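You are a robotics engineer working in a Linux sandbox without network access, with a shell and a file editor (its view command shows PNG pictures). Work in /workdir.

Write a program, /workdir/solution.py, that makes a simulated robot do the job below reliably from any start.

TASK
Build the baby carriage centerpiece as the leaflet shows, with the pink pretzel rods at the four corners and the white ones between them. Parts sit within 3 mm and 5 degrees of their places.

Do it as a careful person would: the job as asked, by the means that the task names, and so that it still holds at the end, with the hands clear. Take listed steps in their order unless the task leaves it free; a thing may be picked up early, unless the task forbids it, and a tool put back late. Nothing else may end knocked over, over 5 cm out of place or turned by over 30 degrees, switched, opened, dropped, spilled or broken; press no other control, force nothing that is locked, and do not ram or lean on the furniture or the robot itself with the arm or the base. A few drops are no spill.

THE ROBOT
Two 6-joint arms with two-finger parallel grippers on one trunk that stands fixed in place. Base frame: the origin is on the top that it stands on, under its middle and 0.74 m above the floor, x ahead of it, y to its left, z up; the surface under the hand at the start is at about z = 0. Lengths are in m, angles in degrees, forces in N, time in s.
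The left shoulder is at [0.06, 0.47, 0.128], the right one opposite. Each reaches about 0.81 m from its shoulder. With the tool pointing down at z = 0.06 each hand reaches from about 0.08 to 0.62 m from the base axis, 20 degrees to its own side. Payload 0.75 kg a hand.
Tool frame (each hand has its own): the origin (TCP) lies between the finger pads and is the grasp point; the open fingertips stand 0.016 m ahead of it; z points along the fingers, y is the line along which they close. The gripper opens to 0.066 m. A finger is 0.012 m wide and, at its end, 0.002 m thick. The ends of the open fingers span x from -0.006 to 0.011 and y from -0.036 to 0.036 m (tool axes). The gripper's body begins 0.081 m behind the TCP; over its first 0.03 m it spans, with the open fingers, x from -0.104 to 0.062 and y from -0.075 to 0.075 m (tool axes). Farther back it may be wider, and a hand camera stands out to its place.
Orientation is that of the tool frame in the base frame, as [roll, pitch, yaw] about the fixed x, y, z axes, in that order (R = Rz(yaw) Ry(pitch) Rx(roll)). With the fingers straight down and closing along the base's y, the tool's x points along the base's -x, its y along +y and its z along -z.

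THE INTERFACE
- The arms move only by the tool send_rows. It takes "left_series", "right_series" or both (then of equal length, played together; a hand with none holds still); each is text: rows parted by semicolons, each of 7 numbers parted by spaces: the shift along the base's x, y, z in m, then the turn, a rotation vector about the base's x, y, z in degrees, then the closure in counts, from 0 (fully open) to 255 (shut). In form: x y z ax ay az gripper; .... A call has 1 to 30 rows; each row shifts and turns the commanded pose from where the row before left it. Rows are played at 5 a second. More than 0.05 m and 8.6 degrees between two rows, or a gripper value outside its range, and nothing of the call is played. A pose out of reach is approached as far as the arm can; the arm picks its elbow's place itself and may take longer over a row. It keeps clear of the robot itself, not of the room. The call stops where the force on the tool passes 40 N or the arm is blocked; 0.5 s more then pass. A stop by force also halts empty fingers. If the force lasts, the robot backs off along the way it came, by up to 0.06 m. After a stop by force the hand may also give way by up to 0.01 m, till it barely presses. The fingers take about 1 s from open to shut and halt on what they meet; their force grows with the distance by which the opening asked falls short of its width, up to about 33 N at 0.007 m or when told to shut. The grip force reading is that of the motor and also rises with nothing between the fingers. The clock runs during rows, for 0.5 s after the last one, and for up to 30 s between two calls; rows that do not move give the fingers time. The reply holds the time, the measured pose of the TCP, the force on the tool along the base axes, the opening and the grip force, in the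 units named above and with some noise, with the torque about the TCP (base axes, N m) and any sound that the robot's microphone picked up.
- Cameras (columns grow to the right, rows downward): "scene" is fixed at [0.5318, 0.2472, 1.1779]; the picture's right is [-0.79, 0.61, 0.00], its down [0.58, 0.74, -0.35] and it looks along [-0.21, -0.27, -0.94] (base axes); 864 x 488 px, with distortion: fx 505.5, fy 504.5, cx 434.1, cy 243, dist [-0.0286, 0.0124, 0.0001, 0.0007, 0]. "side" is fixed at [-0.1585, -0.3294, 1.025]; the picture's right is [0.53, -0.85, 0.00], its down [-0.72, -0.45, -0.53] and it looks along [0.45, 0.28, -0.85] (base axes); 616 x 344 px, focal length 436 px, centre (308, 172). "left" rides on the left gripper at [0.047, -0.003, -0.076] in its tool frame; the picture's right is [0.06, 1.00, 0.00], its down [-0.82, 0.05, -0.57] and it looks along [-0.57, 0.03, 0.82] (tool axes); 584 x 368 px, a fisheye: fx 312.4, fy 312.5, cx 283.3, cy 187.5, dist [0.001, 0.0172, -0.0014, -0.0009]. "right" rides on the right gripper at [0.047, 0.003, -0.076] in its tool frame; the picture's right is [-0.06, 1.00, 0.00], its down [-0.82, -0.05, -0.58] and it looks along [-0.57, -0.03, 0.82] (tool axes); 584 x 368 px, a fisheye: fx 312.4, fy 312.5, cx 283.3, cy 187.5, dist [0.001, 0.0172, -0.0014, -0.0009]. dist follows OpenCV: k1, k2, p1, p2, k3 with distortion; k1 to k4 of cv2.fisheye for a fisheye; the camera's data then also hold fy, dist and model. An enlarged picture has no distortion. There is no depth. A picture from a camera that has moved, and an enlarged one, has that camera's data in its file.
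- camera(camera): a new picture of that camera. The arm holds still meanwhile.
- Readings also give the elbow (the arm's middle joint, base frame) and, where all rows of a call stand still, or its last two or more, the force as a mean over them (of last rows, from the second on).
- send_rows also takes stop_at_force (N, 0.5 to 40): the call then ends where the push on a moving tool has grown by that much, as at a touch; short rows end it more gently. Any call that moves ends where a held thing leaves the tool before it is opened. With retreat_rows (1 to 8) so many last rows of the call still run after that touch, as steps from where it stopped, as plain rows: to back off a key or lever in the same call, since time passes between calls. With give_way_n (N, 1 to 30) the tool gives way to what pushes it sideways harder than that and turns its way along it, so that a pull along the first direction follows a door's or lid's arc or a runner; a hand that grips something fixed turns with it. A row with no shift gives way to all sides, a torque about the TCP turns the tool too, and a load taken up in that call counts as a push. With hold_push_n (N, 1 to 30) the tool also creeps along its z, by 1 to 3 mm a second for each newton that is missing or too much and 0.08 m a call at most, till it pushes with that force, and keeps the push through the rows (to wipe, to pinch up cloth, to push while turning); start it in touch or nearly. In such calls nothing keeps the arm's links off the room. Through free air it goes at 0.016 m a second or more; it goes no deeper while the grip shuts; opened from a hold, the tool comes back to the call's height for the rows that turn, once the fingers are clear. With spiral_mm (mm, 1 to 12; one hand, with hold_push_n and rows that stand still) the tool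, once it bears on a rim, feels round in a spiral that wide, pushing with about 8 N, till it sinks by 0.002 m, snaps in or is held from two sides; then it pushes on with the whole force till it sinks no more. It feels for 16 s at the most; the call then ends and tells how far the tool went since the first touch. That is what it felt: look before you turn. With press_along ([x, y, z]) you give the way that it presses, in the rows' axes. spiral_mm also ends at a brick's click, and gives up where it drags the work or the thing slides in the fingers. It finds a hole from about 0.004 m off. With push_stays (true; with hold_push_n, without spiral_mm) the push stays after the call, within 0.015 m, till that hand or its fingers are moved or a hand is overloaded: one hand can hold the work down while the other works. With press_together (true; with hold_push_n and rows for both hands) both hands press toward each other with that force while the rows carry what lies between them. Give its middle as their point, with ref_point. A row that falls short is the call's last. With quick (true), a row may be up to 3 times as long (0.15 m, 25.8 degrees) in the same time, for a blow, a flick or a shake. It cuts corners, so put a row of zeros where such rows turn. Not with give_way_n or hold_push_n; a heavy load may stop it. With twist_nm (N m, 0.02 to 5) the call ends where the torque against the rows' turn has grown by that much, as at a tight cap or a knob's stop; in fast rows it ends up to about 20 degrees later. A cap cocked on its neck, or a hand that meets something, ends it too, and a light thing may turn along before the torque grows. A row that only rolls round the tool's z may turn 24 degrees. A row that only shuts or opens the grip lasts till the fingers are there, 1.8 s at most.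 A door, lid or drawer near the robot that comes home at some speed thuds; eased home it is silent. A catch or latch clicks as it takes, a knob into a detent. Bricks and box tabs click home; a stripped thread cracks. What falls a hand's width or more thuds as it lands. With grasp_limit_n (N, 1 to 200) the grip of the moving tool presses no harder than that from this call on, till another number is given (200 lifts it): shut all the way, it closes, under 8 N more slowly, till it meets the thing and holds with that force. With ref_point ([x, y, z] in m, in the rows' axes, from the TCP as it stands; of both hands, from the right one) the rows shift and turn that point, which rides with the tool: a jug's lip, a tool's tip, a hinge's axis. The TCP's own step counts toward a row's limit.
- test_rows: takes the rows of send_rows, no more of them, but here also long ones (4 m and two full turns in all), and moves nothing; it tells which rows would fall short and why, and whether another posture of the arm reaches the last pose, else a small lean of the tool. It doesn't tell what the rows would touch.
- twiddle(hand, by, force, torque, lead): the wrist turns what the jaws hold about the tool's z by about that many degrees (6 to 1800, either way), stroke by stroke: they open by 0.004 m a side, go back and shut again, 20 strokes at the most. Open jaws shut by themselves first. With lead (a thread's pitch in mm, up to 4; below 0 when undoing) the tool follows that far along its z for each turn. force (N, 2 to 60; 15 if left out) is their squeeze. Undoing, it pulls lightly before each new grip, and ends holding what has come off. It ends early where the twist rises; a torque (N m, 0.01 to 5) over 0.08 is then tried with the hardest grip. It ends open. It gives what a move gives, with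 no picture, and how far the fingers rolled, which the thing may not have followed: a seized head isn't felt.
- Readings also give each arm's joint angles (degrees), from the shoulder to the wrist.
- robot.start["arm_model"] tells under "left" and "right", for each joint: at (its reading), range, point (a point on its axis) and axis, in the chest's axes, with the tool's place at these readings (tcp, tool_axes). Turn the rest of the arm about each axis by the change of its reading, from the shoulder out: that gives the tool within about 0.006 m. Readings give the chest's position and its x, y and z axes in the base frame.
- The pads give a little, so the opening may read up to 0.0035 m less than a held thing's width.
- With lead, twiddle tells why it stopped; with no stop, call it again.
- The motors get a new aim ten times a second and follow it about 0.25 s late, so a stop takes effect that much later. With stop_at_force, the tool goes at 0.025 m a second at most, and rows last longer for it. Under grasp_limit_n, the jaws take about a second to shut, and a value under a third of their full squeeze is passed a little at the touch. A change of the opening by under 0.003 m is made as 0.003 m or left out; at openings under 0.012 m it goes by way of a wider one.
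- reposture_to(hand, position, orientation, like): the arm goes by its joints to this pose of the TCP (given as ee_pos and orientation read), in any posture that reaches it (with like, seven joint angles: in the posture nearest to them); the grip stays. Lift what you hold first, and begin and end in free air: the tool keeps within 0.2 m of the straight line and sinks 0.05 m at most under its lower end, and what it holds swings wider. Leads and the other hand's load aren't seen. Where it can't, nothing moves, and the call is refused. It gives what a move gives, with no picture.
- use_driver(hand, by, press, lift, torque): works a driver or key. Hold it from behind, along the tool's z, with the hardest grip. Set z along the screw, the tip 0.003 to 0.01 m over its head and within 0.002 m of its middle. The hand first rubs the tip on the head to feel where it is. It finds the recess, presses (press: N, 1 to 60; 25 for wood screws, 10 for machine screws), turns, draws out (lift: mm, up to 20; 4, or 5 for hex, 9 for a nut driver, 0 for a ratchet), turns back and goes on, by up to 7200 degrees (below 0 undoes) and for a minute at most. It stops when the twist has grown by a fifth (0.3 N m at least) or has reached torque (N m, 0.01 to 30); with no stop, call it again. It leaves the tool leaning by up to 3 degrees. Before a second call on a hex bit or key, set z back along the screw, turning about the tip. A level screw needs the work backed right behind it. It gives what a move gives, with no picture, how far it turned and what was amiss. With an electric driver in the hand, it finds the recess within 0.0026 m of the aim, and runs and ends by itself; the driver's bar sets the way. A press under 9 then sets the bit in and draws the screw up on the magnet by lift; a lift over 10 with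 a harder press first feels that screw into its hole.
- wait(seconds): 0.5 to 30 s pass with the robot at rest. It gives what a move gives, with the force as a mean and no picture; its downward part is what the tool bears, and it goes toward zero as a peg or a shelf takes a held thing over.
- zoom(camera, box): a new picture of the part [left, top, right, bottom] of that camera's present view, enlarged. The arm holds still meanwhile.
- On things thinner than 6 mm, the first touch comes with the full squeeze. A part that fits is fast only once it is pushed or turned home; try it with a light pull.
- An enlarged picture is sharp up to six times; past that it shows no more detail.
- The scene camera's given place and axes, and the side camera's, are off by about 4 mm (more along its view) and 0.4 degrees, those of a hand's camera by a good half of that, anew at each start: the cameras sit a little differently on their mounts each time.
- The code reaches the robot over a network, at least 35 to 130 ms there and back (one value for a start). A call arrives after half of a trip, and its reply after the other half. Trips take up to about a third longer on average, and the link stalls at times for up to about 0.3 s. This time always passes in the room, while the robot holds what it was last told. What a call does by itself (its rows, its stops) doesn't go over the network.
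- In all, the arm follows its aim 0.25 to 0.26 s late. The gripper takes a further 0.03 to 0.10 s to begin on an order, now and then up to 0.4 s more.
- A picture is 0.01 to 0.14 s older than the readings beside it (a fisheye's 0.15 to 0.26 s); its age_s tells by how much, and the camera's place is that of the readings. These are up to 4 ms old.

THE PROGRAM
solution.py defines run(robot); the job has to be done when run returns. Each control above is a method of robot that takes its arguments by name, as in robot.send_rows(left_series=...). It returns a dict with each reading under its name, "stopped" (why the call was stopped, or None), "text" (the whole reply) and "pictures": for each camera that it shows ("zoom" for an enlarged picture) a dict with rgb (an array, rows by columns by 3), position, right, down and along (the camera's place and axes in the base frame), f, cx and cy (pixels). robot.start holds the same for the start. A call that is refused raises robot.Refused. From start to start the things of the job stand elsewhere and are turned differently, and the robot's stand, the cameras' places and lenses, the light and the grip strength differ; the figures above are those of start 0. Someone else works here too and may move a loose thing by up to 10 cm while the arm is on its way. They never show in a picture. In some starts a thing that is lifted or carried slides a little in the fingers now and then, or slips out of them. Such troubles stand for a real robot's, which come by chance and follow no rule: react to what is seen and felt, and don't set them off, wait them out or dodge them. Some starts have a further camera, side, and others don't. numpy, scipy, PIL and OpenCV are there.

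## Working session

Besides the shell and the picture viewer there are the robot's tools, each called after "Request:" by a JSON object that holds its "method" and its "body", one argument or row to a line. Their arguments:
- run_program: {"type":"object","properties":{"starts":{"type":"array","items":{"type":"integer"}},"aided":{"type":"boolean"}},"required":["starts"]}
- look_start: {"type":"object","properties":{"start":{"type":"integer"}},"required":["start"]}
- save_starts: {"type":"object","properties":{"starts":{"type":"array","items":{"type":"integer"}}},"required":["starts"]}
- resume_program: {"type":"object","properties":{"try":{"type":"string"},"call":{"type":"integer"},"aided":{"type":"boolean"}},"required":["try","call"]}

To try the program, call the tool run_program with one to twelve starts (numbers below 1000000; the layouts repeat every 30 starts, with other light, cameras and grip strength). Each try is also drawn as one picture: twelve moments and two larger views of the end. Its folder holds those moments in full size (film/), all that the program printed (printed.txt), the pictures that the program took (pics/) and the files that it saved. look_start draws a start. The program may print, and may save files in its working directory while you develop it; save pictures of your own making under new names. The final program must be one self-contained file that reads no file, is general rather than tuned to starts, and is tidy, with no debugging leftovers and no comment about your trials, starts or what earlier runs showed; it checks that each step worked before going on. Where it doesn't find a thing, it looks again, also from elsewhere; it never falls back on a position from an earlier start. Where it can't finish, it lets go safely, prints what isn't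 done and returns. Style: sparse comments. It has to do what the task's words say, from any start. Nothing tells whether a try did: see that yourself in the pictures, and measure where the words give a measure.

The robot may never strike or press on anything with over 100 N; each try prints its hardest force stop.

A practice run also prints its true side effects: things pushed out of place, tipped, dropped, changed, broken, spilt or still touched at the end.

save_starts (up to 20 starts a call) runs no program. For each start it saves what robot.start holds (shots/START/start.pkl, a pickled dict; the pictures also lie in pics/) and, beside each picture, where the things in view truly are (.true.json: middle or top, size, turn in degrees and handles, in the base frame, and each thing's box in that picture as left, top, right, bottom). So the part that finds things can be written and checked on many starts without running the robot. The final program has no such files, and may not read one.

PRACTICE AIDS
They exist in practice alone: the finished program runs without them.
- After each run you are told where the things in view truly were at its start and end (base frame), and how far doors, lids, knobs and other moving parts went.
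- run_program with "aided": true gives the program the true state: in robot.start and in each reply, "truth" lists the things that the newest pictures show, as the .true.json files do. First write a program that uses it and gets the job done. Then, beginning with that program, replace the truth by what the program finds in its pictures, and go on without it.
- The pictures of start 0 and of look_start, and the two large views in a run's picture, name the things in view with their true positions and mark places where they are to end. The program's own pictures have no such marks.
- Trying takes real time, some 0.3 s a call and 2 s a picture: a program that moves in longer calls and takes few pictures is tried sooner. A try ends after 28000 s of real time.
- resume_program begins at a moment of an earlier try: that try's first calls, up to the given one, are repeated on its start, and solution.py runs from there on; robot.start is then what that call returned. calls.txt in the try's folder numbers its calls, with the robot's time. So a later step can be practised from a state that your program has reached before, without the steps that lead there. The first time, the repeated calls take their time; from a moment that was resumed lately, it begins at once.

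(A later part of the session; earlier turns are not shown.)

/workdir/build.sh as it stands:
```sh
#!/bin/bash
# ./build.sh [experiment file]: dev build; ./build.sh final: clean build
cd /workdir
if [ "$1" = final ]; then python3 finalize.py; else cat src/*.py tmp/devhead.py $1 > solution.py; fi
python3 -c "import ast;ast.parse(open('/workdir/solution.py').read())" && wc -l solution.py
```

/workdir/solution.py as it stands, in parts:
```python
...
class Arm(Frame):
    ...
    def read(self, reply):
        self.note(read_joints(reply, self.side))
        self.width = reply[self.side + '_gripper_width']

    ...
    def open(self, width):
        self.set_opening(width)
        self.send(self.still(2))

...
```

```bash
cd /workdir && cat finalize.py; ./build.sh final; grep -nE "trace|print|open\(|pickle|import |#" solution.py | cut -c1-170; awk '{ if (length($0)>140) c++ } END {print c" lines >140"}' solution.py; python3 -m pyflakes solution.py 2>&1 | head
```

```text
"""src/*.py -> solution.py without the trace calls"""
import ast,glob
src=''.join(open(f).read() for f in sorted(glob.glob('/workdir/src/*.py')))
lines=src.split('\n');drop=set()
for node in ast.walk(ast.parse(src)):
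    if isinstance(node,ast.Expr) and isinstance(node.value,ast.Call) and getattr(node.value.func,'id','')=='trace':
        drop|=set(range(node.lineno-1,node.end_lineno))
    if isinstance(node,ast.FunctionDef) and node.name=='trace':
        drop|=set(range(node.lineno-1,node.end_lineno+2))
out='\n'.join(l for i,l in enumerate(lines) if i not in drop)
assert 'trace' not in out
open('/workdir/solution.py','w').write(out)
2561 solution.py
2:from contextlib import suppress
3:from functools import cached_property
5:import cv2
6:import numpy as np
7:from scipy import ndimage
8:from scipy.linalg import block_diag
9:from scipy.spatial import ConvexHull
10:from scipy.spatial.distance import cdist
11:from scipy.spatial.transform import Rotation
26:# ---------------------------------------------------------------- poses
100:# ---------------------------------------------------------------- kinematics
150:# ---------------------------------------------------------------- pictures
215:# ---------------------------------------------------------------- solids
372:# ---------------------------------------------------------------- fitting shapes to edges
479:        # Neighbouring points share their errors, so all of them count as a few dozen only.
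510:# ---------------------------------------------------------------- the parts
680:    # It lies on its grip and its feet, or the feet are propped up on something.
781:# ---------------------------------------------------------------- the robot's body
826:# ---------------------------------------------------------------- searching a picture for things on the table
912:# ---------------------------------------------------------------- one Kalman filter over all poses
1023:            # Held by one round leg, the handle can also roll.
1048:# ---------------------------------------------------------------- the arms
1228:    def open(self, width):
1243:# ---------------------------------------------------------------- planning
1245:# The leaning mast, the things at the table's far side and the arms' bases, with the berth that the robot gives itself.
1422:# ---------------------------------------------------------------- looking
1510:            # What the hands have measured never quite agrees with a far camera.
1659:                # In glare it looks the same on its open face as on its floor, which is the likelier.
1832:# ---------------------------------------------------------------- choosing grasps and places
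1915:        # The robot keeps its fingers off the table round the foot of an arm.
2083:            # Wheels creep along their axles while the carriage slides.
2094:# ---------------------------------------------------------------- handling the parts
2163:        arm.open(opening)
2295:            # A level axle finds the hole of a wheel that bears on its tip and sweeps down across it.
2323:            # A camera that looks along the axle cannot tell a wheel's last few millimetres; that is left to the inspection.
2393:            arm.open(cage.width + 0.0023)
2553:        print(f'Stopped: {error}.')
2561:    print('Not in place: ' + ', '.join(left) + '.' if left else 'The carriage is built.')
4 lines >140
python3.13: No module named pyflakes
```

```bash
cd /workdir && cat src/a_base.py src/d_search.py src/e_belief.py
```

```text
"""Builds the baby carriage centerpiece: model-based vision steers two soft arms through the leaflet's ten steps."""
from contextlib import suppress
from functools import cached_property

import cv2
import numpy as np
from scipy import ndimage
from scipy.linalg import block_diag
from scipy.spatial import ConvexHull
from scipy.spatial.distance import cdist
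from scipy.spatial.transform import Rotation

MM = 0.001
DEG = np.pi / 180
EX, EY, EZ = np.eye(3)


class Failed(Exception):
    pass


def trace(*words):
    pass


def cheapest(options, count=1):
    return sorted((o for o in options if o[0] < np.inf), key=lambda o: o[0])[:count]


# ---------------------------------------------------------------- poses

def unit(v):
    v = np.asarray(v, float)
    return v / np.maximum(np.linalg.norm(v, axis=-1, keepdims=True), 1e-12)


def rot(v):
    return cv2.Rodrigues(np.asarray(v, float))[0]


def rotvec(R):
    return Rotation.from_matrix(R[:3, :3]).as_rotvec()


def pose(p=(0, 0, 0), R=None):
    T = np.eye(4)
    T[:3, 3] = p
    if R is not None:
        T[:3, :3] = R
    return T


def shift(x=0.0, y=0.0, z=0.0):
    return pose((x, y, z))


def turn(axis, angle):
    return pose(R=rot(np.asarray(axis, float) * angle))


def flat(x, y, yaw, z=0.0):
    return pose((x, y, z), rot(EZ * yaw))


def inv(T):
    R = T[:3, :3].T
    return pose(-R @ T[:3, 3], R)


def apply(T, P):
    return np.asarray(P, float) @ T[:3, :3].T + T[:3, 3]


def yaw_of(T):
    return np.arctan2(T[1, 0], T[0, 0])


def wrap(a, period=2 * np.pi):
    return (a + period / 2) % period - period / 2


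def twist(v):
    return pose(v[:3], rot(v[3:]))


def untwist(T):
    return np.r_[T[:3, 3], rotvec(T)]


def gap(A, B):
    return np.linalg.norm(A[:3, 3] - B[:3, 3]), np.linalg.norm(rotvec(inv(A) @ B))


def blend(A, B, s):
    return pose(A[:3, 3] + s * (B[:3, 3] - A[:3, 3]), A[:3, :3] @ rot(s * rotvec(inv(A) @ B)))


def tool_pose(p, along, closing):
    z = unit(along)
    y = unit(np.asarray(closing, float) - z * np.dot(closing, z))
    return pose(p, np.c_[np.cross(y, z), y, z])


# ---------------------------------------------------------------- kinematics

SHOULDER = {'left': np.array([0.06, 0.47, 0.128]), 'right': np.array([0.06, -0.47, 0.128])}
SPIN = {'left': np.array([-1, 1, 1, -1, 1, -1.0]), 'right': np.ones(6)}
ELBOW_X, UPPER, FORE, HAND = 0.0595, 0.3, 0.3, 0.1998
Q_LOW = np.array([-175, -104, 21, -175, -105, -175]) * DEG
Q_HIGH = np.array([175, 70, 178, 175, 126, 175]) * DEG


def chain(side, q):
    """Frames of the six joints and of the tool."""
    steps = (SHOULDER[side], (0, 0, 0), (ELBOW_X, 0, UPPER), (0, 0, 0.2), (0, 0, FORE - 0.2), (0, 0, 0.105))
    T, frames = np.eye(4), []
    for step, axis, angle in zip(steps, (EZ, EY, EY, EZ, EY, EZ), q):
        T = T @ pose(step, rot(axis * angle))
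        frames.append(T)
    return frames + [T @ shift(z=HAND - 0.105)]


def fk(side, q):
    return chain(side, q)[-1]


def jacobian(side, q):
    frames = chain(side, q)
    axes = np.array([f[:3, k] for f, k in zip(frames, (2, 1, 1, 2, 1, 2))])
    arms = frames[-1][:3, 3] - np.array([f[:3, 3] for f in frames[:6]])
    return np.r_[np.cross(axes, arms).T, axes.T]


def ik(side, T, near=None):
    """Elbow-up joint angles for a tool pose, or None if it is out of reach."""
    w = T[:3, 3] - HAND * T[:3, 2] - SHOULDER[side]
    upper, lean = np.hypot(ELBOW_X, UPPER), np.arctan2(ELBOW_X, UPPER)
    c = (w @ w - upper ** 2 - FORE ** 2) / (2 * upper * FORE)
    if abs(c) > 1:
        return None
    bend = np.arccos(c)
    q1 = np.arctan2(w[1], w[0])
    q2 = np.arctan2(np.hypot(w[0], w[1]), w[2]) - np.arctan2(FORE * np.sin(bend), upper + FORE * c) - lean
    q3 = bend + lean
    M = (rot(EZ * q1) @ rot(EY * (q2 + q3))).T @ T[:3, :3]
    q4, q5, q6 = np.arctan2(M[1, 2], M[0, 2]), np.arccos(np.clip(M[2, 2], -1, 1)), np.arctan2(M[2, 1], -M[2, 0])
    q = np.array([q1, q2, q3, q4, q5, q6])
    if near is None:
        return q
    both = [near + wrap(s - near) for s in (q, np.array([q1, q2, q3, q4 + np.pi, -q5, q6 + np.pi]))]
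    return min(both, key=lambda s: np.abs(s - near).sum())


# ---------------------------------------------------------------- searching a picture for things on the table

CELL, LEVEL = 0.0025, 0.008
TINTS = {TEAL: (0, -1, 0), PINK: (0, 0.45, -0.8), WHITE: (0.6, 0, -0.4)}


class Template:
    """Edge and colour samples of a shape as seen from above."""

    def __init__(self, shape):
        centre, radius = shape.bounds
        self.centre, self.radius = np.r_[centre[:2], 0], np.linalg.norm((shape.corners() - centre)[:, :2], axis=1).max()
        eye = self.centre + (0.001, 0.002, 3.0)
        view = View(dict(rgb=np.zeros((1600, 1600, 3), np.uint8), position=eye, right=EX, down=-EY, along=-EZ, f=8000, cx=800, cy=800))
        e = Edges(shape, np.eye(4), view, step=8)
        rows = np.flatnonzero(np.abs(e.along[:, 2]) < 0.9)
        rows = rows[np.unique(np.linspace(0, len(rows) - 1, 110).astype(int))]
        self.edges = [(p - self.centre, np.arctan2(n[1], n[0]), tuple(CONTRAST[a, b]))
                      for p, n, a, b in zip(e.P[rows], e.across[rows], *e.paint[:, rows])]
        spots = self.centre + np.c_[np.random.default_rng(0).uniform(-radius, radius, (6000, 2)), np.zeros(6000)]
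        t, paint, _ = shape.cast(eye, unit(spots - eye))
        hits = eye + unit(spots - eye) * np.minimum(t, 9)[:, None] - self.centre
        self.spots = [(hits[i], p) for p in TINTS for i in np.flatnonzero(paint == p)[:min(24, (paint == p).sum() // 3)]]


class Ground:
    """A picture laid out on level planes over a patch of the table."""

    def __init__(self, view, low, high):
        self.view, self.eye, self.low, self.high = view, view.T, low, high
        c = np.log(view.rgb.astype(np.float32) + 24) @ OPPONENTS
        self.colours = cv2.GaussianBlur(c, (0, 0), max(0.5, 0.4 * CELL * view.f / max(view.T[2, 3], 0.2)))

    def plane(self, xs, ys, z):
        """The colours on a plane, and their gradients."""
        X, Y = np.meshgrid(xs, ys, indexing='ij')
        self.view.T = self.eye
        uv = self.view.pixels(np.c_[X.ravel(), Y.ravel(), np.full(X.size, z)]).reshape(X.shape + (2,))
        c = cv2.remap(self.colours, uv.astype(np.float32), None, cv2.INTER_LINEAR, borderMode=cv2.BORDER_REPLICATE)
        seen = self.view.inside(uv, 1)
        gx, gy = (cv2.Sobel(c, -1, i, 1 - i, ksize=3, scale=1 / (8 * 0.03)) * seen[..., None] for i in (0, 1))
        return (c - np.median(c[seen][::7], 0) if seen.any() else c) * seen[..., None], gx, gy

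    @staticmethod
    def edge_map(gx, gy, sector, contrast):
        c, s = float(np.cos(sector * np.pi / 12)), float(np.sin(sector * np.pi / 12))
        across, along = gx * c + gy * s, gx * s - gy * c
        g = np.maximum(cv2.transform(across * across - 3 * along * along, np.ones((1, 3))), 0)
        if any(contrast):
            g *= cv2.transform(across, np.array([contrast], float)) > 0
        return cv2.dilate((g / (g + 2) * 255).astype(np.uint8), np.ones((2, 2), np.uint8))

    def search(self, template, count):
        """The best few poses on the table, each with a score from 0 to 1."""
        m, found = int(template.radius / CELL) + 2, []
        xs, ys = (np.arange(a - m * CELL, b + m * CELL, CELL) for a, b in zip(self.low, self.high))
        nx, ny = len(xs) - 2 * m, len(ys) - 2 * m
        yaws = np.linspace(0, 2 * np.pi, int(np.clip(template.radius / CELL * 3.2, 36, 150)), endpoint=False)
        scores = np.zeros((len(yaws), nx, ny), np.uint16)

        def vote(k, p, layer):
            i, j = m + np.round(rot(EZ * yaws[k])[:2] @ p / CELL).astype(int)
            scores[k] += layer[i:i + nx, j:j + ny]

        for level in {round(p[2] / LEVEL) for p, *_ in template.edges + template.spots}:
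            (colours, gx, gy), maps = self.plane(xs, ys, level * LEVEL), {}
            for p, angle, contrast in [e for e in template.edges if round(e[0][2] / LEVEL) == level]:
                for k, yaw in enumerate(yaws):
                    key = round((angle + yaw) / np.pi * 12) % (24 if any(contrast) else 12), contrast
                    if key not in maps:
                        maps[key] = self.edge_map(gx, gy, *key)
                    vote(k, p, maps[key])
            for p, paint in [s for s in template.spots if round(s[0][2] / LEVEL) == level]:
                if paint not in maps:
                    maps[paint] = (np.clip(colours @ np.float32(TINTS[paint]) / 0.4, 0, 1) * 255).astype(np.uint8)
                for k in range(len(yaws)):
                    vote(k, p, maps[paint])
        for _ in range(count):
            k, i, j = np.unravel_index(scores.argmax(), scores.shape)
            T = flat(xs[i + m], ys[j + m], yaws[k]) @ pose(-template.centre)
            found.append((scores[k, i, j] / (255 * len(template.edges + template.spots)), T))
            near = (k + np.arange(-(len(yaws) // 14), len(yaws) // 14 + 1)) % len(yaws)
            scores[near, max(i - 6, 0):i + 7, max(j - 6, 0):j + 7] = 0
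        return found


# ---------------------------------------------------------------- one Kalman filter over all poses

def adjoint(T):
    R = T[:3, :3]
    A = np.zeros((6, 6))
    A[:3, :3] = A[3:, 3:] = R
    A[:3, 3:] = np.cross(T[:3, 3], R.T).T
    return A


def moved_cov(cov, T):
    """A covariance given in the frame T, seen from the frame in which T is given."""
    return adjoint(T) @ cov @ adjoint(T).T


class Belief:
    def __init__(self):
        self.P, self.frames = np.zeros((0, 0)), []

    def grow(self, frame, cov):
        self.P = block_diag(self.P, cov)
        self.frames.append(frame)
        return slice(len(self.P) - len(cov), len(self.P))

    def link(self, a, b):
        """How the state's errors move frame b relative to frame a, in b's axes."""
        return adjoint(inv(b.T)) @ (b.sensitivity() - (a.sensitivity() if a else 0))

    def doubt(self, a, b):
        H = self.link(a, b)
        return H @ self.P @ H.T

    def observe(self, a, b, info, pull):
        """Takes in a measurement of b relative to a, given in information form about the present estimate."""
        def between():
            return inv(a.T) @ b.T if a else b.T

        H = self.link(a, b)
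        PH = self.P @ H.T
        S = H @ PH
        gain = np.linalg.inv(np.eye(6) + info @ S)
        goal = between() @ twist(S @ gain @ pull)
        step = PH @ gain @ pull
        for _ in range(3):
            for frame in self.frames:
                frame.correct(step[frame.at])
            step = PH @ np.linalg.solve(S + 1e-10 * np.eye(6), untwist(inv(between()) @ goal))
        self.P = self.P - PH @ gain @ info @ PH.T
        self.P = (self.P + self.P.T) / 2


class Frame:
    """A pose relative to a parent frame, with its share of the filter's state."""

    def __init__(self, belief, parent, local, cov):
        self.belief, self.parent, self.local = belief, parent, local
        self.at = belief.grow(self, cov)

    @property
    def T(self):
        return self.parent.T @ self.local if self.parent else self.local

    def sensitivity(self):
        S = self.parent.sensitivity() if self.parent else np.zeros((6, len(self.belief.P)))
        S[:, self.at] = adjoint(self.T)
        return S

    def correct(self, step):
        self.local = self.local @ twist(step)

    def loosen(self, cov):
        self.belief.P[self.at, self.at] += cov

    def reset(self, parent, local, cov):
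        self.parent, self.local = parent, local
        self.belief.P[self.at] = self.belief.P[:, self.at] = 0
        self.loosen(cov)

    def attach(self, parent):
        H, P = self.belief.link(parent, self), self.belief.P
        self.parent, self.local = parent, inv(parent.T) @ self.T if parent else self.T
        P[self.at] = H @ P
        P[:, self.at] = P @ H.T

    def rides_on(self, other):
        return self is other or bool(self.parent) and self.parent.rides_on(other)


class Thing(Frame):
    def __init__(self, belief, kind, parent, local, cov):
        super().__init__(belief, parent, local, cov)
        self.kind, self.rest, self.origin = kind, np.eye(4), None
        self.seat, self.placed, self.home = None, None, False
        self.setbacks, self.shunned = 0, []

    @property
    def root(self):
        return self.parent.root if isinstance(self.parent, Thing) else self

    @property
    def steady(self):
        return self.kind in (CHASSIS, DECK, HOOD, *STOCK) and self.kind.at_rest(self.rest)

    def play(self):
        """How it may have moved unnoticed, as a covariance in its own frame."""
        if self.seat:
            way = np.r_[self.local[:3, :3].T @ self.seat.way, 0, 0, 0]
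            return spread(0.6, 0.6, 0.6, 2, 2, 2) + np.outer(way, way) * (4 * MM) ** 2
        if isinstance(self.parent, Thing):
            return spread(1.5, 1.5, 1, 3, 3, 3)
        if self.parent:
            # Held by one round leg, the handle can also roll.
            roll = 12 if self.kind is HANDLE and self.parent.width < 0.01 else 1.5
            return moved_cov(spread(5, 0.3, 5, roll, 8, roll), inv(self.local) @ pose(PAD))
        about = pose(self.kind.middle, self.rest[:3, :3].T)
        return moved_cov(spread(6, 6, 0.1, 0.05, 0.05, 3) if self.steady else spread(5, 5, 5, 7, 14, 5), about)


class Missing(Failed):
    def __init__(self, thing):
        super().__init__(f'the {thing.kind.name} is not where it was')
        self.thing = thing


class Stuck(Missing):
    def __init__(self, thing):
        Failed.__init__(self, f'there is no way to fit the {thing.kind.name}')
        self.thing = thing


class Dropped(Failed):
    def __init__(self, thing):
        super().__init__(f'the {thing.kind.name} slipped out of the fingers')
        self.thing = thing
```

```bash
cd /workdir && cat > tmp/lint.py <<'EOF'
import ast,collections
src=open('/workdir/solution.py').read();t=ast.parse(src)
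loads=collections.Counter()
for n in ast.walk(t):
    if isinstance(n,ast.Name) and isinstance(n.ctx,ast.Load): loads[n.id]+=1
    if isinstance(n,ast.Attribute) and isinstance(n.ctx,ast.Load): loads[n.attr]+=1
for n in ast.walk(t):
    if isinstance(n,(ast.FunctionDef,ast.ClassDef)) and not loads[n.name] and not n.name.startswith('__'): print('unused def',n.name,n.lineno)
    if isinstance(n,ast.Attribute) and isinstance(n.ctx,ast.Store) and not loads[n.attr]: print('unused attr',n.attr,n.lineno)
    if isinstance(n,ast.alias) and not loads[n.asname or n.name]: print('unused import',n.name)
    if isinstance(n,ast.FunctionDef):
        L={m.id for m in ast.walk(n) if isinstance(m,ast.Name) and isinstance(m.ctx,ast.Load)}
        for m in ast.walk(n):
            if isinstance(m,ast.Name) and isinstance(m.ctx,ast.Store) and m.id not in L and m.id!='_': print('unused local',n.name,m.id,m.lineno)
            if isinstance(m,ast.arg) and m.arg not in L and m.arg!='self': print('unused arg',n.name,m.arg,m.lineno)
for n in t.body:
    if isinstance(n,ast.Assign):
        for m in ast.walk(n):
            if isinstance(m,ast.Name) and isinstance(m.ctx,ast.Store) and not loads[m.id] and m.id!='_': print('unused global',m.id,m.lineno)
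for i,l in enumerate(src.split('\n'),1):
    if len(l)>140: print('long',i,len(l),l.strip()[:60])
EOF
./py tmp/lint.py; sed -n 150,510p solution.py
```

```text
unused arg joint_line side 1302
unused def run 2548
unused def attach 990
unused arg go_look out 1695
unused attr templates 1433
long 736 142 return Kind('kitchen', s, [(210, 1200, -900, counter, 0, 190
long 1800 144 leaning = [turn(axis, a * DEG) @ kind.rests[0] for axis in (
long 2225 141 return self.picture(name, points, 0.008) if own else self.pi
long 2243 144 self.rethink(views, thing, guesses=[pose(way * slid) @ thing
# ---------------------------------------------------------------- pictures

OPPONENTS = np.float32([[0.33, 1.6, 0.7], [0.34, -1.6, 0.7], [0.33, 0, -1.4]])


class View:
    """A picture and its camera; T is the camera's pose in whatever frame the caller works in."""

    def __init__(self, pic):
        self.rgb = np.asarray(pic['rgb'])
        u, _, vt = np.linalg.svd(np.c_[pic['right'], pic['down'], pic['along']])
        self.T = pose(pic['position'], u @ vt)
        self.f = float(pic['f'])
        self.focal = np.array([self.f, pic.get('fy', self.f)])
        self.centre = np.array([pic['cx'], pic['cy']]) - 0.5
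        self.lens, self.dist = pic.get('model'), pic.get('dist')
        self.size = np.array(self.rgb.shape[1::-1])
        self.slopes = {}

    def pixels(self, P):
        C = (np.asarray(P, float).reshape(-1, 3) - self.T[:3, 3]) @ self.T[:3, :3]
        xy = C[:, :2] / np.maximum(C[:, 2:], 1e-4)
        r2 = (xy ** 2).sum(1, keepdims=True)
        if self.lens == 'fisheye':
            xy = xy * fisheye_gain(r2, self.dist)
        elif self.lens:
            k1, k2, p1, p2, k3 = self.dist
            r2 = np.minimum(r2, 2.0)
            x, y = xy[:, :1], xy[:, 1:]
            xy = xy * (1 + r2 * (k1 + r2 * (k2 + r2 * k3))) + np.c_[
                2 * p1 * x * y + p2 * (r2 + 2 * x * x), p1 * (r2 + 2 * y * y) + 2 * p2 * x * y]
        return xy * self.focal + self.centre

    def inside(self, uv, margin=0):
        return ((uv > margin) & (uv < self.size - 1 - margin)).all(-1)

    @cached_property
    def glare(self):
        """1 where the picture is burnt out, so that no edge could show."""
        return cv2.erode((cv2.blur(self.rgb.min(2), (3, 3)) > 244).astype(np.uint8), np.ones((5, 5), np.uint8))

    def slope(self, blur):
        """Colour gradients, in units of what a faint edge gives."""
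        if blur not in self.slopes:
            c = np.log(cv2.GaussianBlur(self.rgb.astype(np.float32), (0, 0), blur) + 24)
            c = c @ OPPONENTS * np.float32(blur + 0.5)
            self.slopes[blur] = [cv2.Sobel(c, -1, i, 1 - i, ksize=3, scale=1 / (8 * 0.016)) for i in (1, 0)]
        return self.slopes[blur]


def fisheye_gain(r2, dist):
    r = np.sqrt(r2) + 1e-9
    t = np.arctan(r)
    return t * (1 + sum(k * t ** (2 * i + 2) for i, k in enumerate(dist))) / r


def sample(image, uv):
    uv = np.asarray(uv, np.float32)
    flat_uv = uv.reshape(-1, 2)
    padded = np.zeros((-(-len(flat_uv) // 1024) * 1024, 2), np.float32)
    padded[:len(flat_uv)] = flat_uv
    got = cv2.remap(image, padded.reshape(-1, 1024, 2), None, cv2.INTER_LINEAR, borderMode=cv2.BORDER_CONSTANT)
    return got.reshape(len(padded), -1)[:len(flat_uv)].reshape(uv.shape[:-1] + image.shape[2:])


# ---------------------------------------------------------------- solids

WOOD, DOWEL, WHITE, PINK, TEAL, DARK, BOARD, CRUST, COATING, FINGER, ROBOT = range(1, 12)


class Shape:
    """A union of convex solids, with the lines at which it may show an edge."""

    def __init__(self):
        self.hulls, self.tubes, self.lines, self.outlines = [], [], [], []

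    def prism(self, corners, z0, z1, paint, T=np.eye(4), weight=1.0, creases=True):
        c = np.asarray(corners, float)
        d = np.roll(c, -1, 0) - c
        if (c[:, 0] * d[:, 1] - c[:, 1] * d[:, 0]).sum() < 0:
            return self.prism(c[::-1], z0, z1, paint, T, weight, creases)
        low, high = (apply(T, np.c_[c, np.full(len(c), z)]) for z in (z0, z1))
        normals = np.r_[unit(np.c_[d[:, 1], -d[:, 0], np.zeros(len(c))]), [-EZ, EZ]] @ T[:3, :3].T
        self.hulls.append((normals, (normals * np.r_[low, low[:1], high[:1]]).sum(1), paint, np.r_[low, high]))
        if weight:
            for a, b in [(low, np.roll(low, -1, 0)), (high, np.roll(high, -1, 0))] + [(low, high)] * creases:
                self.lines += [(p, q, weight) for p, q in zip(a, b)]
        return self

    def box(self, x, y, z, paint, T=np.eye(4), weight=1.0):
        return self.prism([(x[0], y[0]), (x[1], y[0]), (x[1], y[1]), (x[0], y[1])], min(z), max(z), paint, T, weight)

    def frustum(self, low, high, paint, weight=1.0):
        """The solid between two matching rings of corners."""
        c = np.r_[low, high]
        planes = np.unique(ConvexHull(c).equations.round(7), axis=0)
        self.hulls.append((planes[:, :3], -planes[:, 3], paint, c))
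        if weight:
            for a, b in ((low, np.roll(low, -1, 0)), (high, np.roll(high, -1, 0)), (low, high)):
                self.lines += [(p, q, weight) for p, q in zip(a, b)]
        return self

    def ring(self, centre, axis, r, weight=1.0):
        u = unit(np.cross(axis, EX if abs(axis[0]) < 0.9 else EY))
        a = np.linspace(0, 2 * np.pi, 25 if r < 0.0085 else 61)[:, None]
        r = r * (1 + a[1, 0] ** 2 / 12)
        p = np.asarray(centre) + r * (np.cos(a) * u + np.sin(a) * np.cross(axis, u))
        self.lines += [(s, e, weight) for s, e in zip(p, p[1:])]
        return self

    def tube(self, a, b, r, paint, weight=1.0, rings=(1, 1), r_end=None):
        a, b, r_end = np.asarray(a, float), np.asarray(b, float), r if r_end is None else r_end
        self.tubes.append((a, b, r, r_end, paint))
        if weight:
            self.outlines.append((a, b, r, r_end, weight))
        for end, radius, shown in zip((a, b), (r, r_end), rings):
            if shown and weight:
                self.ring(end, unit(b - a), radius, weight * shown)
        return self

    def hole(self, centre, axis, r, weight=1.0):
        centre = np.asarray(centre, float)
        self.tubes.append((centre - 2e-5 * axis, centre + 2e-5 * axis, r, r, DARK))
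        return self.ring(centre, axis, r, weight)

    def add(self, other, T=np.eye(4), weight=1.0):
        R = T[:3, :3]
        self.hulls += [(n @ R.T, d + n @ R.T @ T[:3, 3], p, apply(T, c)) for n, d, p, c in other.hulls]
        self.tubes += [(apply(T, a), apply(T, b), r, e, p) for a, b, r, e, p in other.tubes]
        if weight:
            self.lines += [(apply(T, a), apply(T, b), w * weight) for a, b, w in other.lines]
            self.outlines += [(apply(T, a), apply(T, b), r, e, w * weight) for a, b, r, e, w in other.outlines]
        return self

    def corners(self):
        pts = [c for _, _, _, c in self.hulls]
        for a, b, r, e, _ in self.tubes:
            pad = max(r, e) * np.sqrt(np.maximum(1 - unit(b - a) ** 2, 0))
            pts.append([a - pad, a + pad, b - pad, b + pad])
        return np.concatenate(pts)

    @cached_property
    def bounds(self):
        c = self.corners()
        middle = (c.min(0) + c.max(0)) / 2
        return middle, np.linalg.norm(c.max(0) - middle)

    def cast(self, eye, D):
        """Nearest hit of the unit rays D from eye: distance, paint and normal."""
        best, paint, normal = np.full(len(D), np.inf), np.zeros(len(D), int), np.zeros((len(D), 3))

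        def near(centre, radius):
            c = centre - eye
            along = D @ c
            return np.flatnonzero((c @ c - along ** 2 < radius ** 2) & (along > -radius))

        def take(rows, hit, t, n, p):
            hit &= (t > 1e-4) & (t < best[rows])
            best[rows[hit]], paint[rows[hit]], normal[rows[hit]] = t[hit], p, n[hit]

        with np.errstate(all='ignore'):
            for n, d, p, c in self.hulls:
                mid = c.mean(0)
                rows = near(mid, np.linalg.norm(c - mid, axis=1).max() * 1.01)
                if len(rows):
                    rate = D[rows] @ n.T
                    t = (d - n @ eye) / rate
                    enter = np.where(rate < 0, t, -np.inf)
                    t0 = enter.max(1)
                    take(rows, t0 <= np.where(rate >= 0, t, np.inf).min(1), t0, n[enter.argmax(1)], p)
            for a, b, r0, r1, p in self.tubes:
                length = np.linalg.norm(b - a)
                rows = near((a + b) / 2, np.hypot(length / 2, max(r0, r1)) * 1.01)
                if not len(rows):
                    continue
                k, o, d = (b - a) / length, eye - a, D[rows]
                oz, dz, taper = o @ k, d @ k, (r1 - r0) / length
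                op, dp, ro = o - oz * k, d - dz[:, None] * k, r0 + taper * (o @ k)
                A, B = (dp ** 2).sum(1) - (taper * dz) ** 2, dp @ op - ro * taper * dz
                t = (-B - np.sqrt(B * B - A * (op @ op - ro * ro))) / A
                z = oz + t * dz
                take(rows, (z >= 0) & (z <= length), t, unit(unit(op + t[:, None] * dp) - taper * k), p)
                for z, r, sign in ((0, r0, -1), (length, r1, 1)):
                    t = (z - oz) / dz
                    hit = (((op + t[:, None] * dp) ** 2).sum(1) <= r * r) & (sign * dz < 0)
                    take(rows, hit, t, np.tile(sign * k, (len(rows), 1)), p)
        return best, paint, normal

    def edge_points(self, eye, pitch):
        """Points on all lines and outlines, about pitch radians apart as seen from eye."""
        lines = list(self.lines)
        for a, b, r0, r1, w in self.outlines:
            length = np.linalg.norm(b - a)
            k = (b - a) / length
            z = (eye - a) @ k
            out = eye - a - z * k
            c = (r0 + (r1 - r0) / length * z) / max(np.linalg.norm(out), 1e-9)
            if abs(c) < 1:
                for sign in (1, -1):
                    n = c * unit(out) + sign * np.sqrt(1 - c * c) * np.cross(k, unit(out))
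                    lines.append((a + r0 * n, b + r1 * n, w))
        A, B, W = (np.array(x) for x in zip(*lines))
        span = np.linalg.norm(unit(A - eye) - unit(B - eye), axis=1) / pitch
        marks = np.r_[0, np.cumsum(span)]
        at = np.arange(0.5, marks[-1])
        i = np.searchsorted(marks, at) - 1
        return A[i] + ((at - marks[i]) / span[i])[:, None] * (B - A)[i], unit(B - A)[i], W[i]


def cast_all(things, eye, D):
    best, paint, normal = np.full(len(D), np.inf), np.zeros(len(D), int), np.zeros((len(D), 3))
    for shape, T in things:
        centre, radius = shape.bounds
        c = apply(T, centre) - eye
        rows = np.flatnonzero(c @ c - np.maximum(D @ c, 0) ** 2 < radius ** 2)
        if len(rows):
            t, p, n = shape.cast(apply(inv(T), eye), D[rows] @ T[:3, :3])
            hit = t < best[rows]
            best[rows[hit]], paint[rows[hit]], normal[rows[hit]] = t[hit], p[hit], n[hit] @ T[:3, :3].T
    return best, paint, normal


# ---------------------------------------------------------------- fitting shapes to edges

class Edges:
    """The visible edge points of a shape in one view."""

    def __init__(self, shape, T, view, others=(), step=5.0):
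        eye = view.T[:3, 3]
        P, along, weight = shape.edge_points(apply(inv(T), eye), step / view.f)
        keep = view.inside(view.pixels(apply(T, P)), 4) & ((apply(T, P) - eye) @ view.T[:3, 2] > 0.01)
        P, along, weight = P[keep], along[keep], weight[keep]
        depth = np.linalg.norm(apply(T, P) - eye, axis=1)
        ray = unit(apply(T, P) - eye)
        across = unit(np.cross(ray, along @ T[:3, :3].T))
        n, lean = len(P), max(0.8 / view.f, 0.0004)
        t, paint, normal = cast_all([(shape, T), *others], eye, unit(np.r_[ray + lean * across, ray - lean * across]))
        t, paint, normal = t.reshape(2, n), paint.reshape(2, n), normal.reshape(2, n, 3)
        slack = 0.0006 + depth * lean / np.maximum(np.abs((normal * ray).sum(2)), 0.08) * 2.4
        jump = np.abs(np.minimum(t[0], 9) - np.minimum(t[1], 9)) > slack.sum(0) + 0.002
        crease = (normal[0] * normal[1]).sum(1) < 0.8
        keep = (t > depth - slack).all(0) & (t < depth + slack).any(0) & ((paint != ROBOT) | (t > depth + 0.004)).all(0)
        keep &= (paint[0] != paint[1]) | jump | crease
        self.view, self.P, self.along, self.paint = view, P[keep], along[keep], paint[:, keep]
        self.across, self.depth = across[keep], depth[keep]
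        self.weight = (weight * np.where(paint[0] != paint[1], 1.0, 0.6))[keep]
        self.place(T)

    def place(self, T):
        W = apply(T, self.P)
        self.uv = self.view.pixels(W)
        tangent = unit(self.view.pixels(W + 1e-4 * self.along @ T[:3, :3].T) - self.uv)
        self.normal = np.c_[-tangent[:, 1], tangent[:, 0]]
        self.normal *= np.sign(((self.view.pixels(W + 1e-4 * self.across) - self.uv) * self.normal).sum(1))[:, None]
        g = np.stack([((self.view.pixels(W + 1e-5 * T[:3, k]) - self.uv) * self.normal).sum(1) for k in range(3)], 1) / 1e-5
        self.J = np.c_[g, np.cross(self.P, g)]

    def blur(self, cov):
        """How many pixels the edges may lie off, given the pose's covariance."""
        return 2 * np.percentile(np.sqrt(np.einsum('ij,jk,ik->i', self.J, cov, self.J)), 85)

    def strength(self, uv, blur, normal=None):
        """Edge strength across the model's edges at the pixels uv (points by places by 2)."""
        n = (self.normal if normal is None else normal)[:, None, None, :].astype(np.float32)
        gx, gy = (sample(g, uv) for g in self.view.slope(blur))
        across, along = gx * n[..., 0] + gy * n[..., 1], gx * n[..., 1] - gy * n[..., 0]
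        g = np.sqrt(np.maximum((across ** 2).sum(2) - 3 * (along ** 2).sum(2), 0))
        return g * (1 - 0.9 * (np.einsum('ijk,ik->ij', across, CONTRAST[self.paint[0], self.paint[1]]) < 0))

    def peaks(self, reach, blur):
        """Offsets in pixels and merits of the best few edges along each point's normal."""
        stride = max(1.0, blur / 1.5)
        d = np.arange(-np.ceil(reach / stride) - 1, np.ceil(reach / stride) + 2) * stride
        g = self.strength(self.uv[:, None] + d[None, :, None] * self.normal[:, None], blur)
        a, b, c = g[:, :-2], g[:, 1:-1], g[:, 2:]
        merit = np.where((b > a) & (b >= c), b * b / (b * b + 1), 0)
        offset = d[1:-1] + stride * 0.5 * (a - c) / np.minimum(a - 2 * b + c, -1e-6)
        top = np.argsort(-merit - 1e-3 * b * (merit > 0), axis=1)[:, :4]
        return np.take_along_axis(offset, top, 1), np.take_along_axis(merit, top, 1)


def contrast_table():
    """For each pair of paints, the colour direction (light, red, yellow) in which the first exceeds the second."""
    table = np.zeros((12, 12, 3), np.float32)
    rules = [(TEAL, (0, WOOD, DOWEL, WHITE, PINK, BOARD), (0, -1, 0)), (PINK, (WOOD, DOWEL, BOARD), (0, 0.5, -1)),
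             (PINK, (WHITE,), (0, 1, 0)), (PINK, (0,), (0, 1, -1)), (WHITE, (0, DARK, BOARD), (1, 0, -0.3)),
             (WHITE, (DOWEL, CRUST, WOOD), (0, -0.3, -1)), (BOARD, (DARK,), (1, 0, 0)), (WOOD, (DOWEL,), (0, -1, 0)),
             (COATING, (CRUST,), (0.5, 0, -1))]
    for a, others, direction in rules:
        for b in others:
            table[a, b], table[b, a] = direction, np.negative(direction)
    return table


CONTRAST = contrast_table()


class Fit:
    """A shape's pose, refined on the edges in some views; cov is that of the mean pose, in the shape's frame."""

    def __init__(self, shape, T, views, cov, others=(), reach=2 * MM, mean=None):
        self.T, mean = T, T if mean is None else mean
        prior = np.linalg.inv(cov)
        self.support, self.count = 0.0, 0
        for stage, part in enumerate((1.0, 0.45, 0.2, 0.0, 0.0)):
            if stage in (0, 2, 4):
                self.edges = [e for e in (Edges(shape, self.T, v, others) for v in views) if len(e.P) > 3]
            if not self.edges:
                return
            found = []
            for e in self.edges:
                e.place(self.T)
                scale = e.view.f / np.median(e.depth)
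                px = np.clip(max(part * reach, 0.5 * MM) * scale, 2.5, 40)
                found.append((*e.peaks(px * 1.3, 1.0 if px < 12 else 2.0), np.full(len(e.P), px), e.view.f / e.depth))
            offset, merit, px, scale = (np.concatenate(x) for x in zip(*found))
            J, weight = (np.concatenate([getattr(e, k) for e in self.edges]) for k in ('J', 'weight'))
            x, drift = np.zeros(6), untwist(inv(mean) @ self.T)
            for width in (0.6, 0.45, 0.35, 0.28, 0.28):
                sigma = (px * width)[:, None]
                vote = merit * np.exp(-0.5 * ((offset - (J @ x)[:, None]) / sigma) ** 2)
                total = vote.sum(1)
                trust, seen = weight * total / (total + 0.25), (vote * offset).sum(1) / (total + 1e-9)
                w = trust / (sigma[:, 0] ** 2 * 4)
                x = np.linalg.solve(J.T @ (J * w[:, None]) + prior, J.T @ (w * seen) - prior @ drift)
            self.T = self.T @ twist(x)
        hit = (merit * np.exp(-0.5 * ((offset - (J @ x)[:, None]) / np.maximum(1.2, 0.2 * MM * scale[:, None])) ** 2)).max(1)
        weight = weight * (1 - 0.75 * np.concatenate([sample(e.view.glare, e.uv) for e in self.edges]))
        self.count, self.support = len(J), float(hit @ weight / weight.sum())
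        # Neighbouring points share their errors, so all of them count as a few dozen only.
        w = trust / (0.4 ** 2 + (0.00012 * scale) ** 2) * 30 / (trust.sum() + 120)
        self.info = J.T @ (J * w[:, None])
        self.pull = J.T @ (w * (seen + J @ drift))


def spread(*sigmas):
    """Covariance from three sigmas in mm and three in degrees."""
    return np.diag((np.array(sigmas, float) * np.r_[[MM] * 3, [DEG] * 3]) ** 2)


def shift_search(shape, T, view, reach, others=(), count=1):
    """The poses, turned about the camera by up to reach pixels, at which most edges are found, with their scores."""
    e = Edges(shape, T, view, others, step=9.0)
    if len(e.P) < 8:
        return []
    stride = max(1.5, reach / 16)
    grid = np.arange(-reach, reach + 0.1, stride)
    d = np.stack(np.meshgrid(grid, grid), -1).reshape(-1, 2)
    rows = np.linspace(0, len(e.P) - 1, min(len(e.P), 300)).astype(int)
    e.paint, normal = e.paint[:, rows], e.normal[rows]
    g = e.strength(e.uv[rows, None] + d[None], float(np.clip(round(stride * 0.7), 1, 4)), normal) ** 2
    score = (e.weight[rows] @ (g / (g + 2))).reshape(len(grid), -1) / (e.weight[rows].sum() + 5)
    tops = np.flatnonzero(score == ndimage.maximum_filter(score, 3))
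    centre, eye = apply(T, e.P.mean(0)), view.T[:3, 3]
    axes = view.T[:3, :2].T
    rate = np.stack([view.pixels(centre + np.cross(a, centre - eye) * 1e-4)[0] - view.pixels(centre)[0] for a in axes], 1) / 1e-4
    best = tops[np.argsort(-score.flat[tops])[:count]]
    return [(score.flat[k], pose(eye, rot(np.linalg.solve(rate, d[k]) @ axes)) @ pose(-eye) @ T) for k in best]


# ---------------------------------------------------------------- the parts
```

```bash
cd /workdir && sed -n 262,312p src/h_world.py
```

```text
        miss = untwist(inv(thing.T) @ flat(level[0, 3], level[1, 3], yaw_of(level)) @ rest)
        loose = 0.1 if thing.steady else 2.0 if thing.kind.at_rest(rest) else 8.0
        info = np.linalg.inv(moved_cov(spread(1e3, 1e3, loose, loose, loose, 1e3), inv(rest)))
        self.belief.observe(None, thing, info, info @ miss)

    def outlooks(self, low, high):
        """Pictures of a patch of the table: from the fixed cameras, then from the hands at several places."""
        self.park_both()
        for name in self.fixed:
            yield Ground(self.picture(name), low, high)
        xs, ys = (np.linspace(a, b, 2 * int((b - a) / 0.35) + 3)[1::2] for a, b in zip(low, high))
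        for focus in [np.array([x, y, 0]) for x in xs for y in ys]:
            for arm in sorted(self.arms.values(), key=lambda a: np.linalg.norm(SHOULDER[a.side] - focus)):
                if not arm.held and self.go_look(arm, focus[None], (0.36, 0.44), 65):
                    yield Ground(self.picture(arm.side), np.maximum(low, focus[:2] - 0.25), np.minimum(high, focus[:2] + 0.25))
                    self.park(arm)
                    break

    def go_look(self, arm, keys, distances, height, room=None, scenery=None, taste=lambda out: 0):
        """Takes a hand camera to where it sees the key points, best from about the given height in degrees."""
        room, focus = room or self.room(arm), keys.mean(0)
        scenery = scenery or [(t.kind.shape, t.T) for t in self.things]
        options = list(viewpoints(arm.side, arm.mount, focus, distances))
        here = apply(inv(arm.camera.T), focus)
        if unit(here) @ unit((0, -0.3, 1)) > 0.95 and 0.85 * min(distances) < np.linalg.norm(here) < 1.15 * max(distances):
            options.append((-2.0, arm.joints, arm.camera.T[:3, 3]))
        if not options:
            return False
        eyes = np.array([eye for _, _, eye in options])
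        hidden = np.mean([cast_all(scenery, key, unit(eyes - key))[0] < np.linalg.norm(eyes - key, axis=1) for key in keys], 0)
        scores = [0.25 * cost + 4 * h + 0.15 * np.abs(q - arm.joints).sum() + taste(unit(eye - focus))
                  + ((np.arcsin(unit(eye - focus)[2]) / DEG - height) / 25) ** 2 for (cost, q, eye), h in zip(options, hidden)]
        hand, tried, arm.closure = self.hand(arm, OPEN), 0, 0
        for k in np.argsort(scores):
            q = options[k][1]
            if room.clearance(arm_balls(arm.side, q, hand)) > 0.025:
                trace('vantage', arm.side, options[k][2] - focus, 'hidden', float(hidden[k]), 'score', float(scores[k]))
                tried += 1
                if options[k][0] < 0 or self.try_travel(arm, q):
                    return True
                if tried > 3:
                    break
        return False

    def glances(self, thing, standing=True, targets=None):
        """Enlarged pictures of a thing, or of some things on it: from the cameras as they stand, then from new places."""
        def outline():
            return np.concatenate([apply(t.T, t.kind.points) for t in targets])

        targets = targets or [thing]
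        shown = {name: len(points) for name in self.cameras if standing and (points := self.in_sight(name, targets)) is not None}
```

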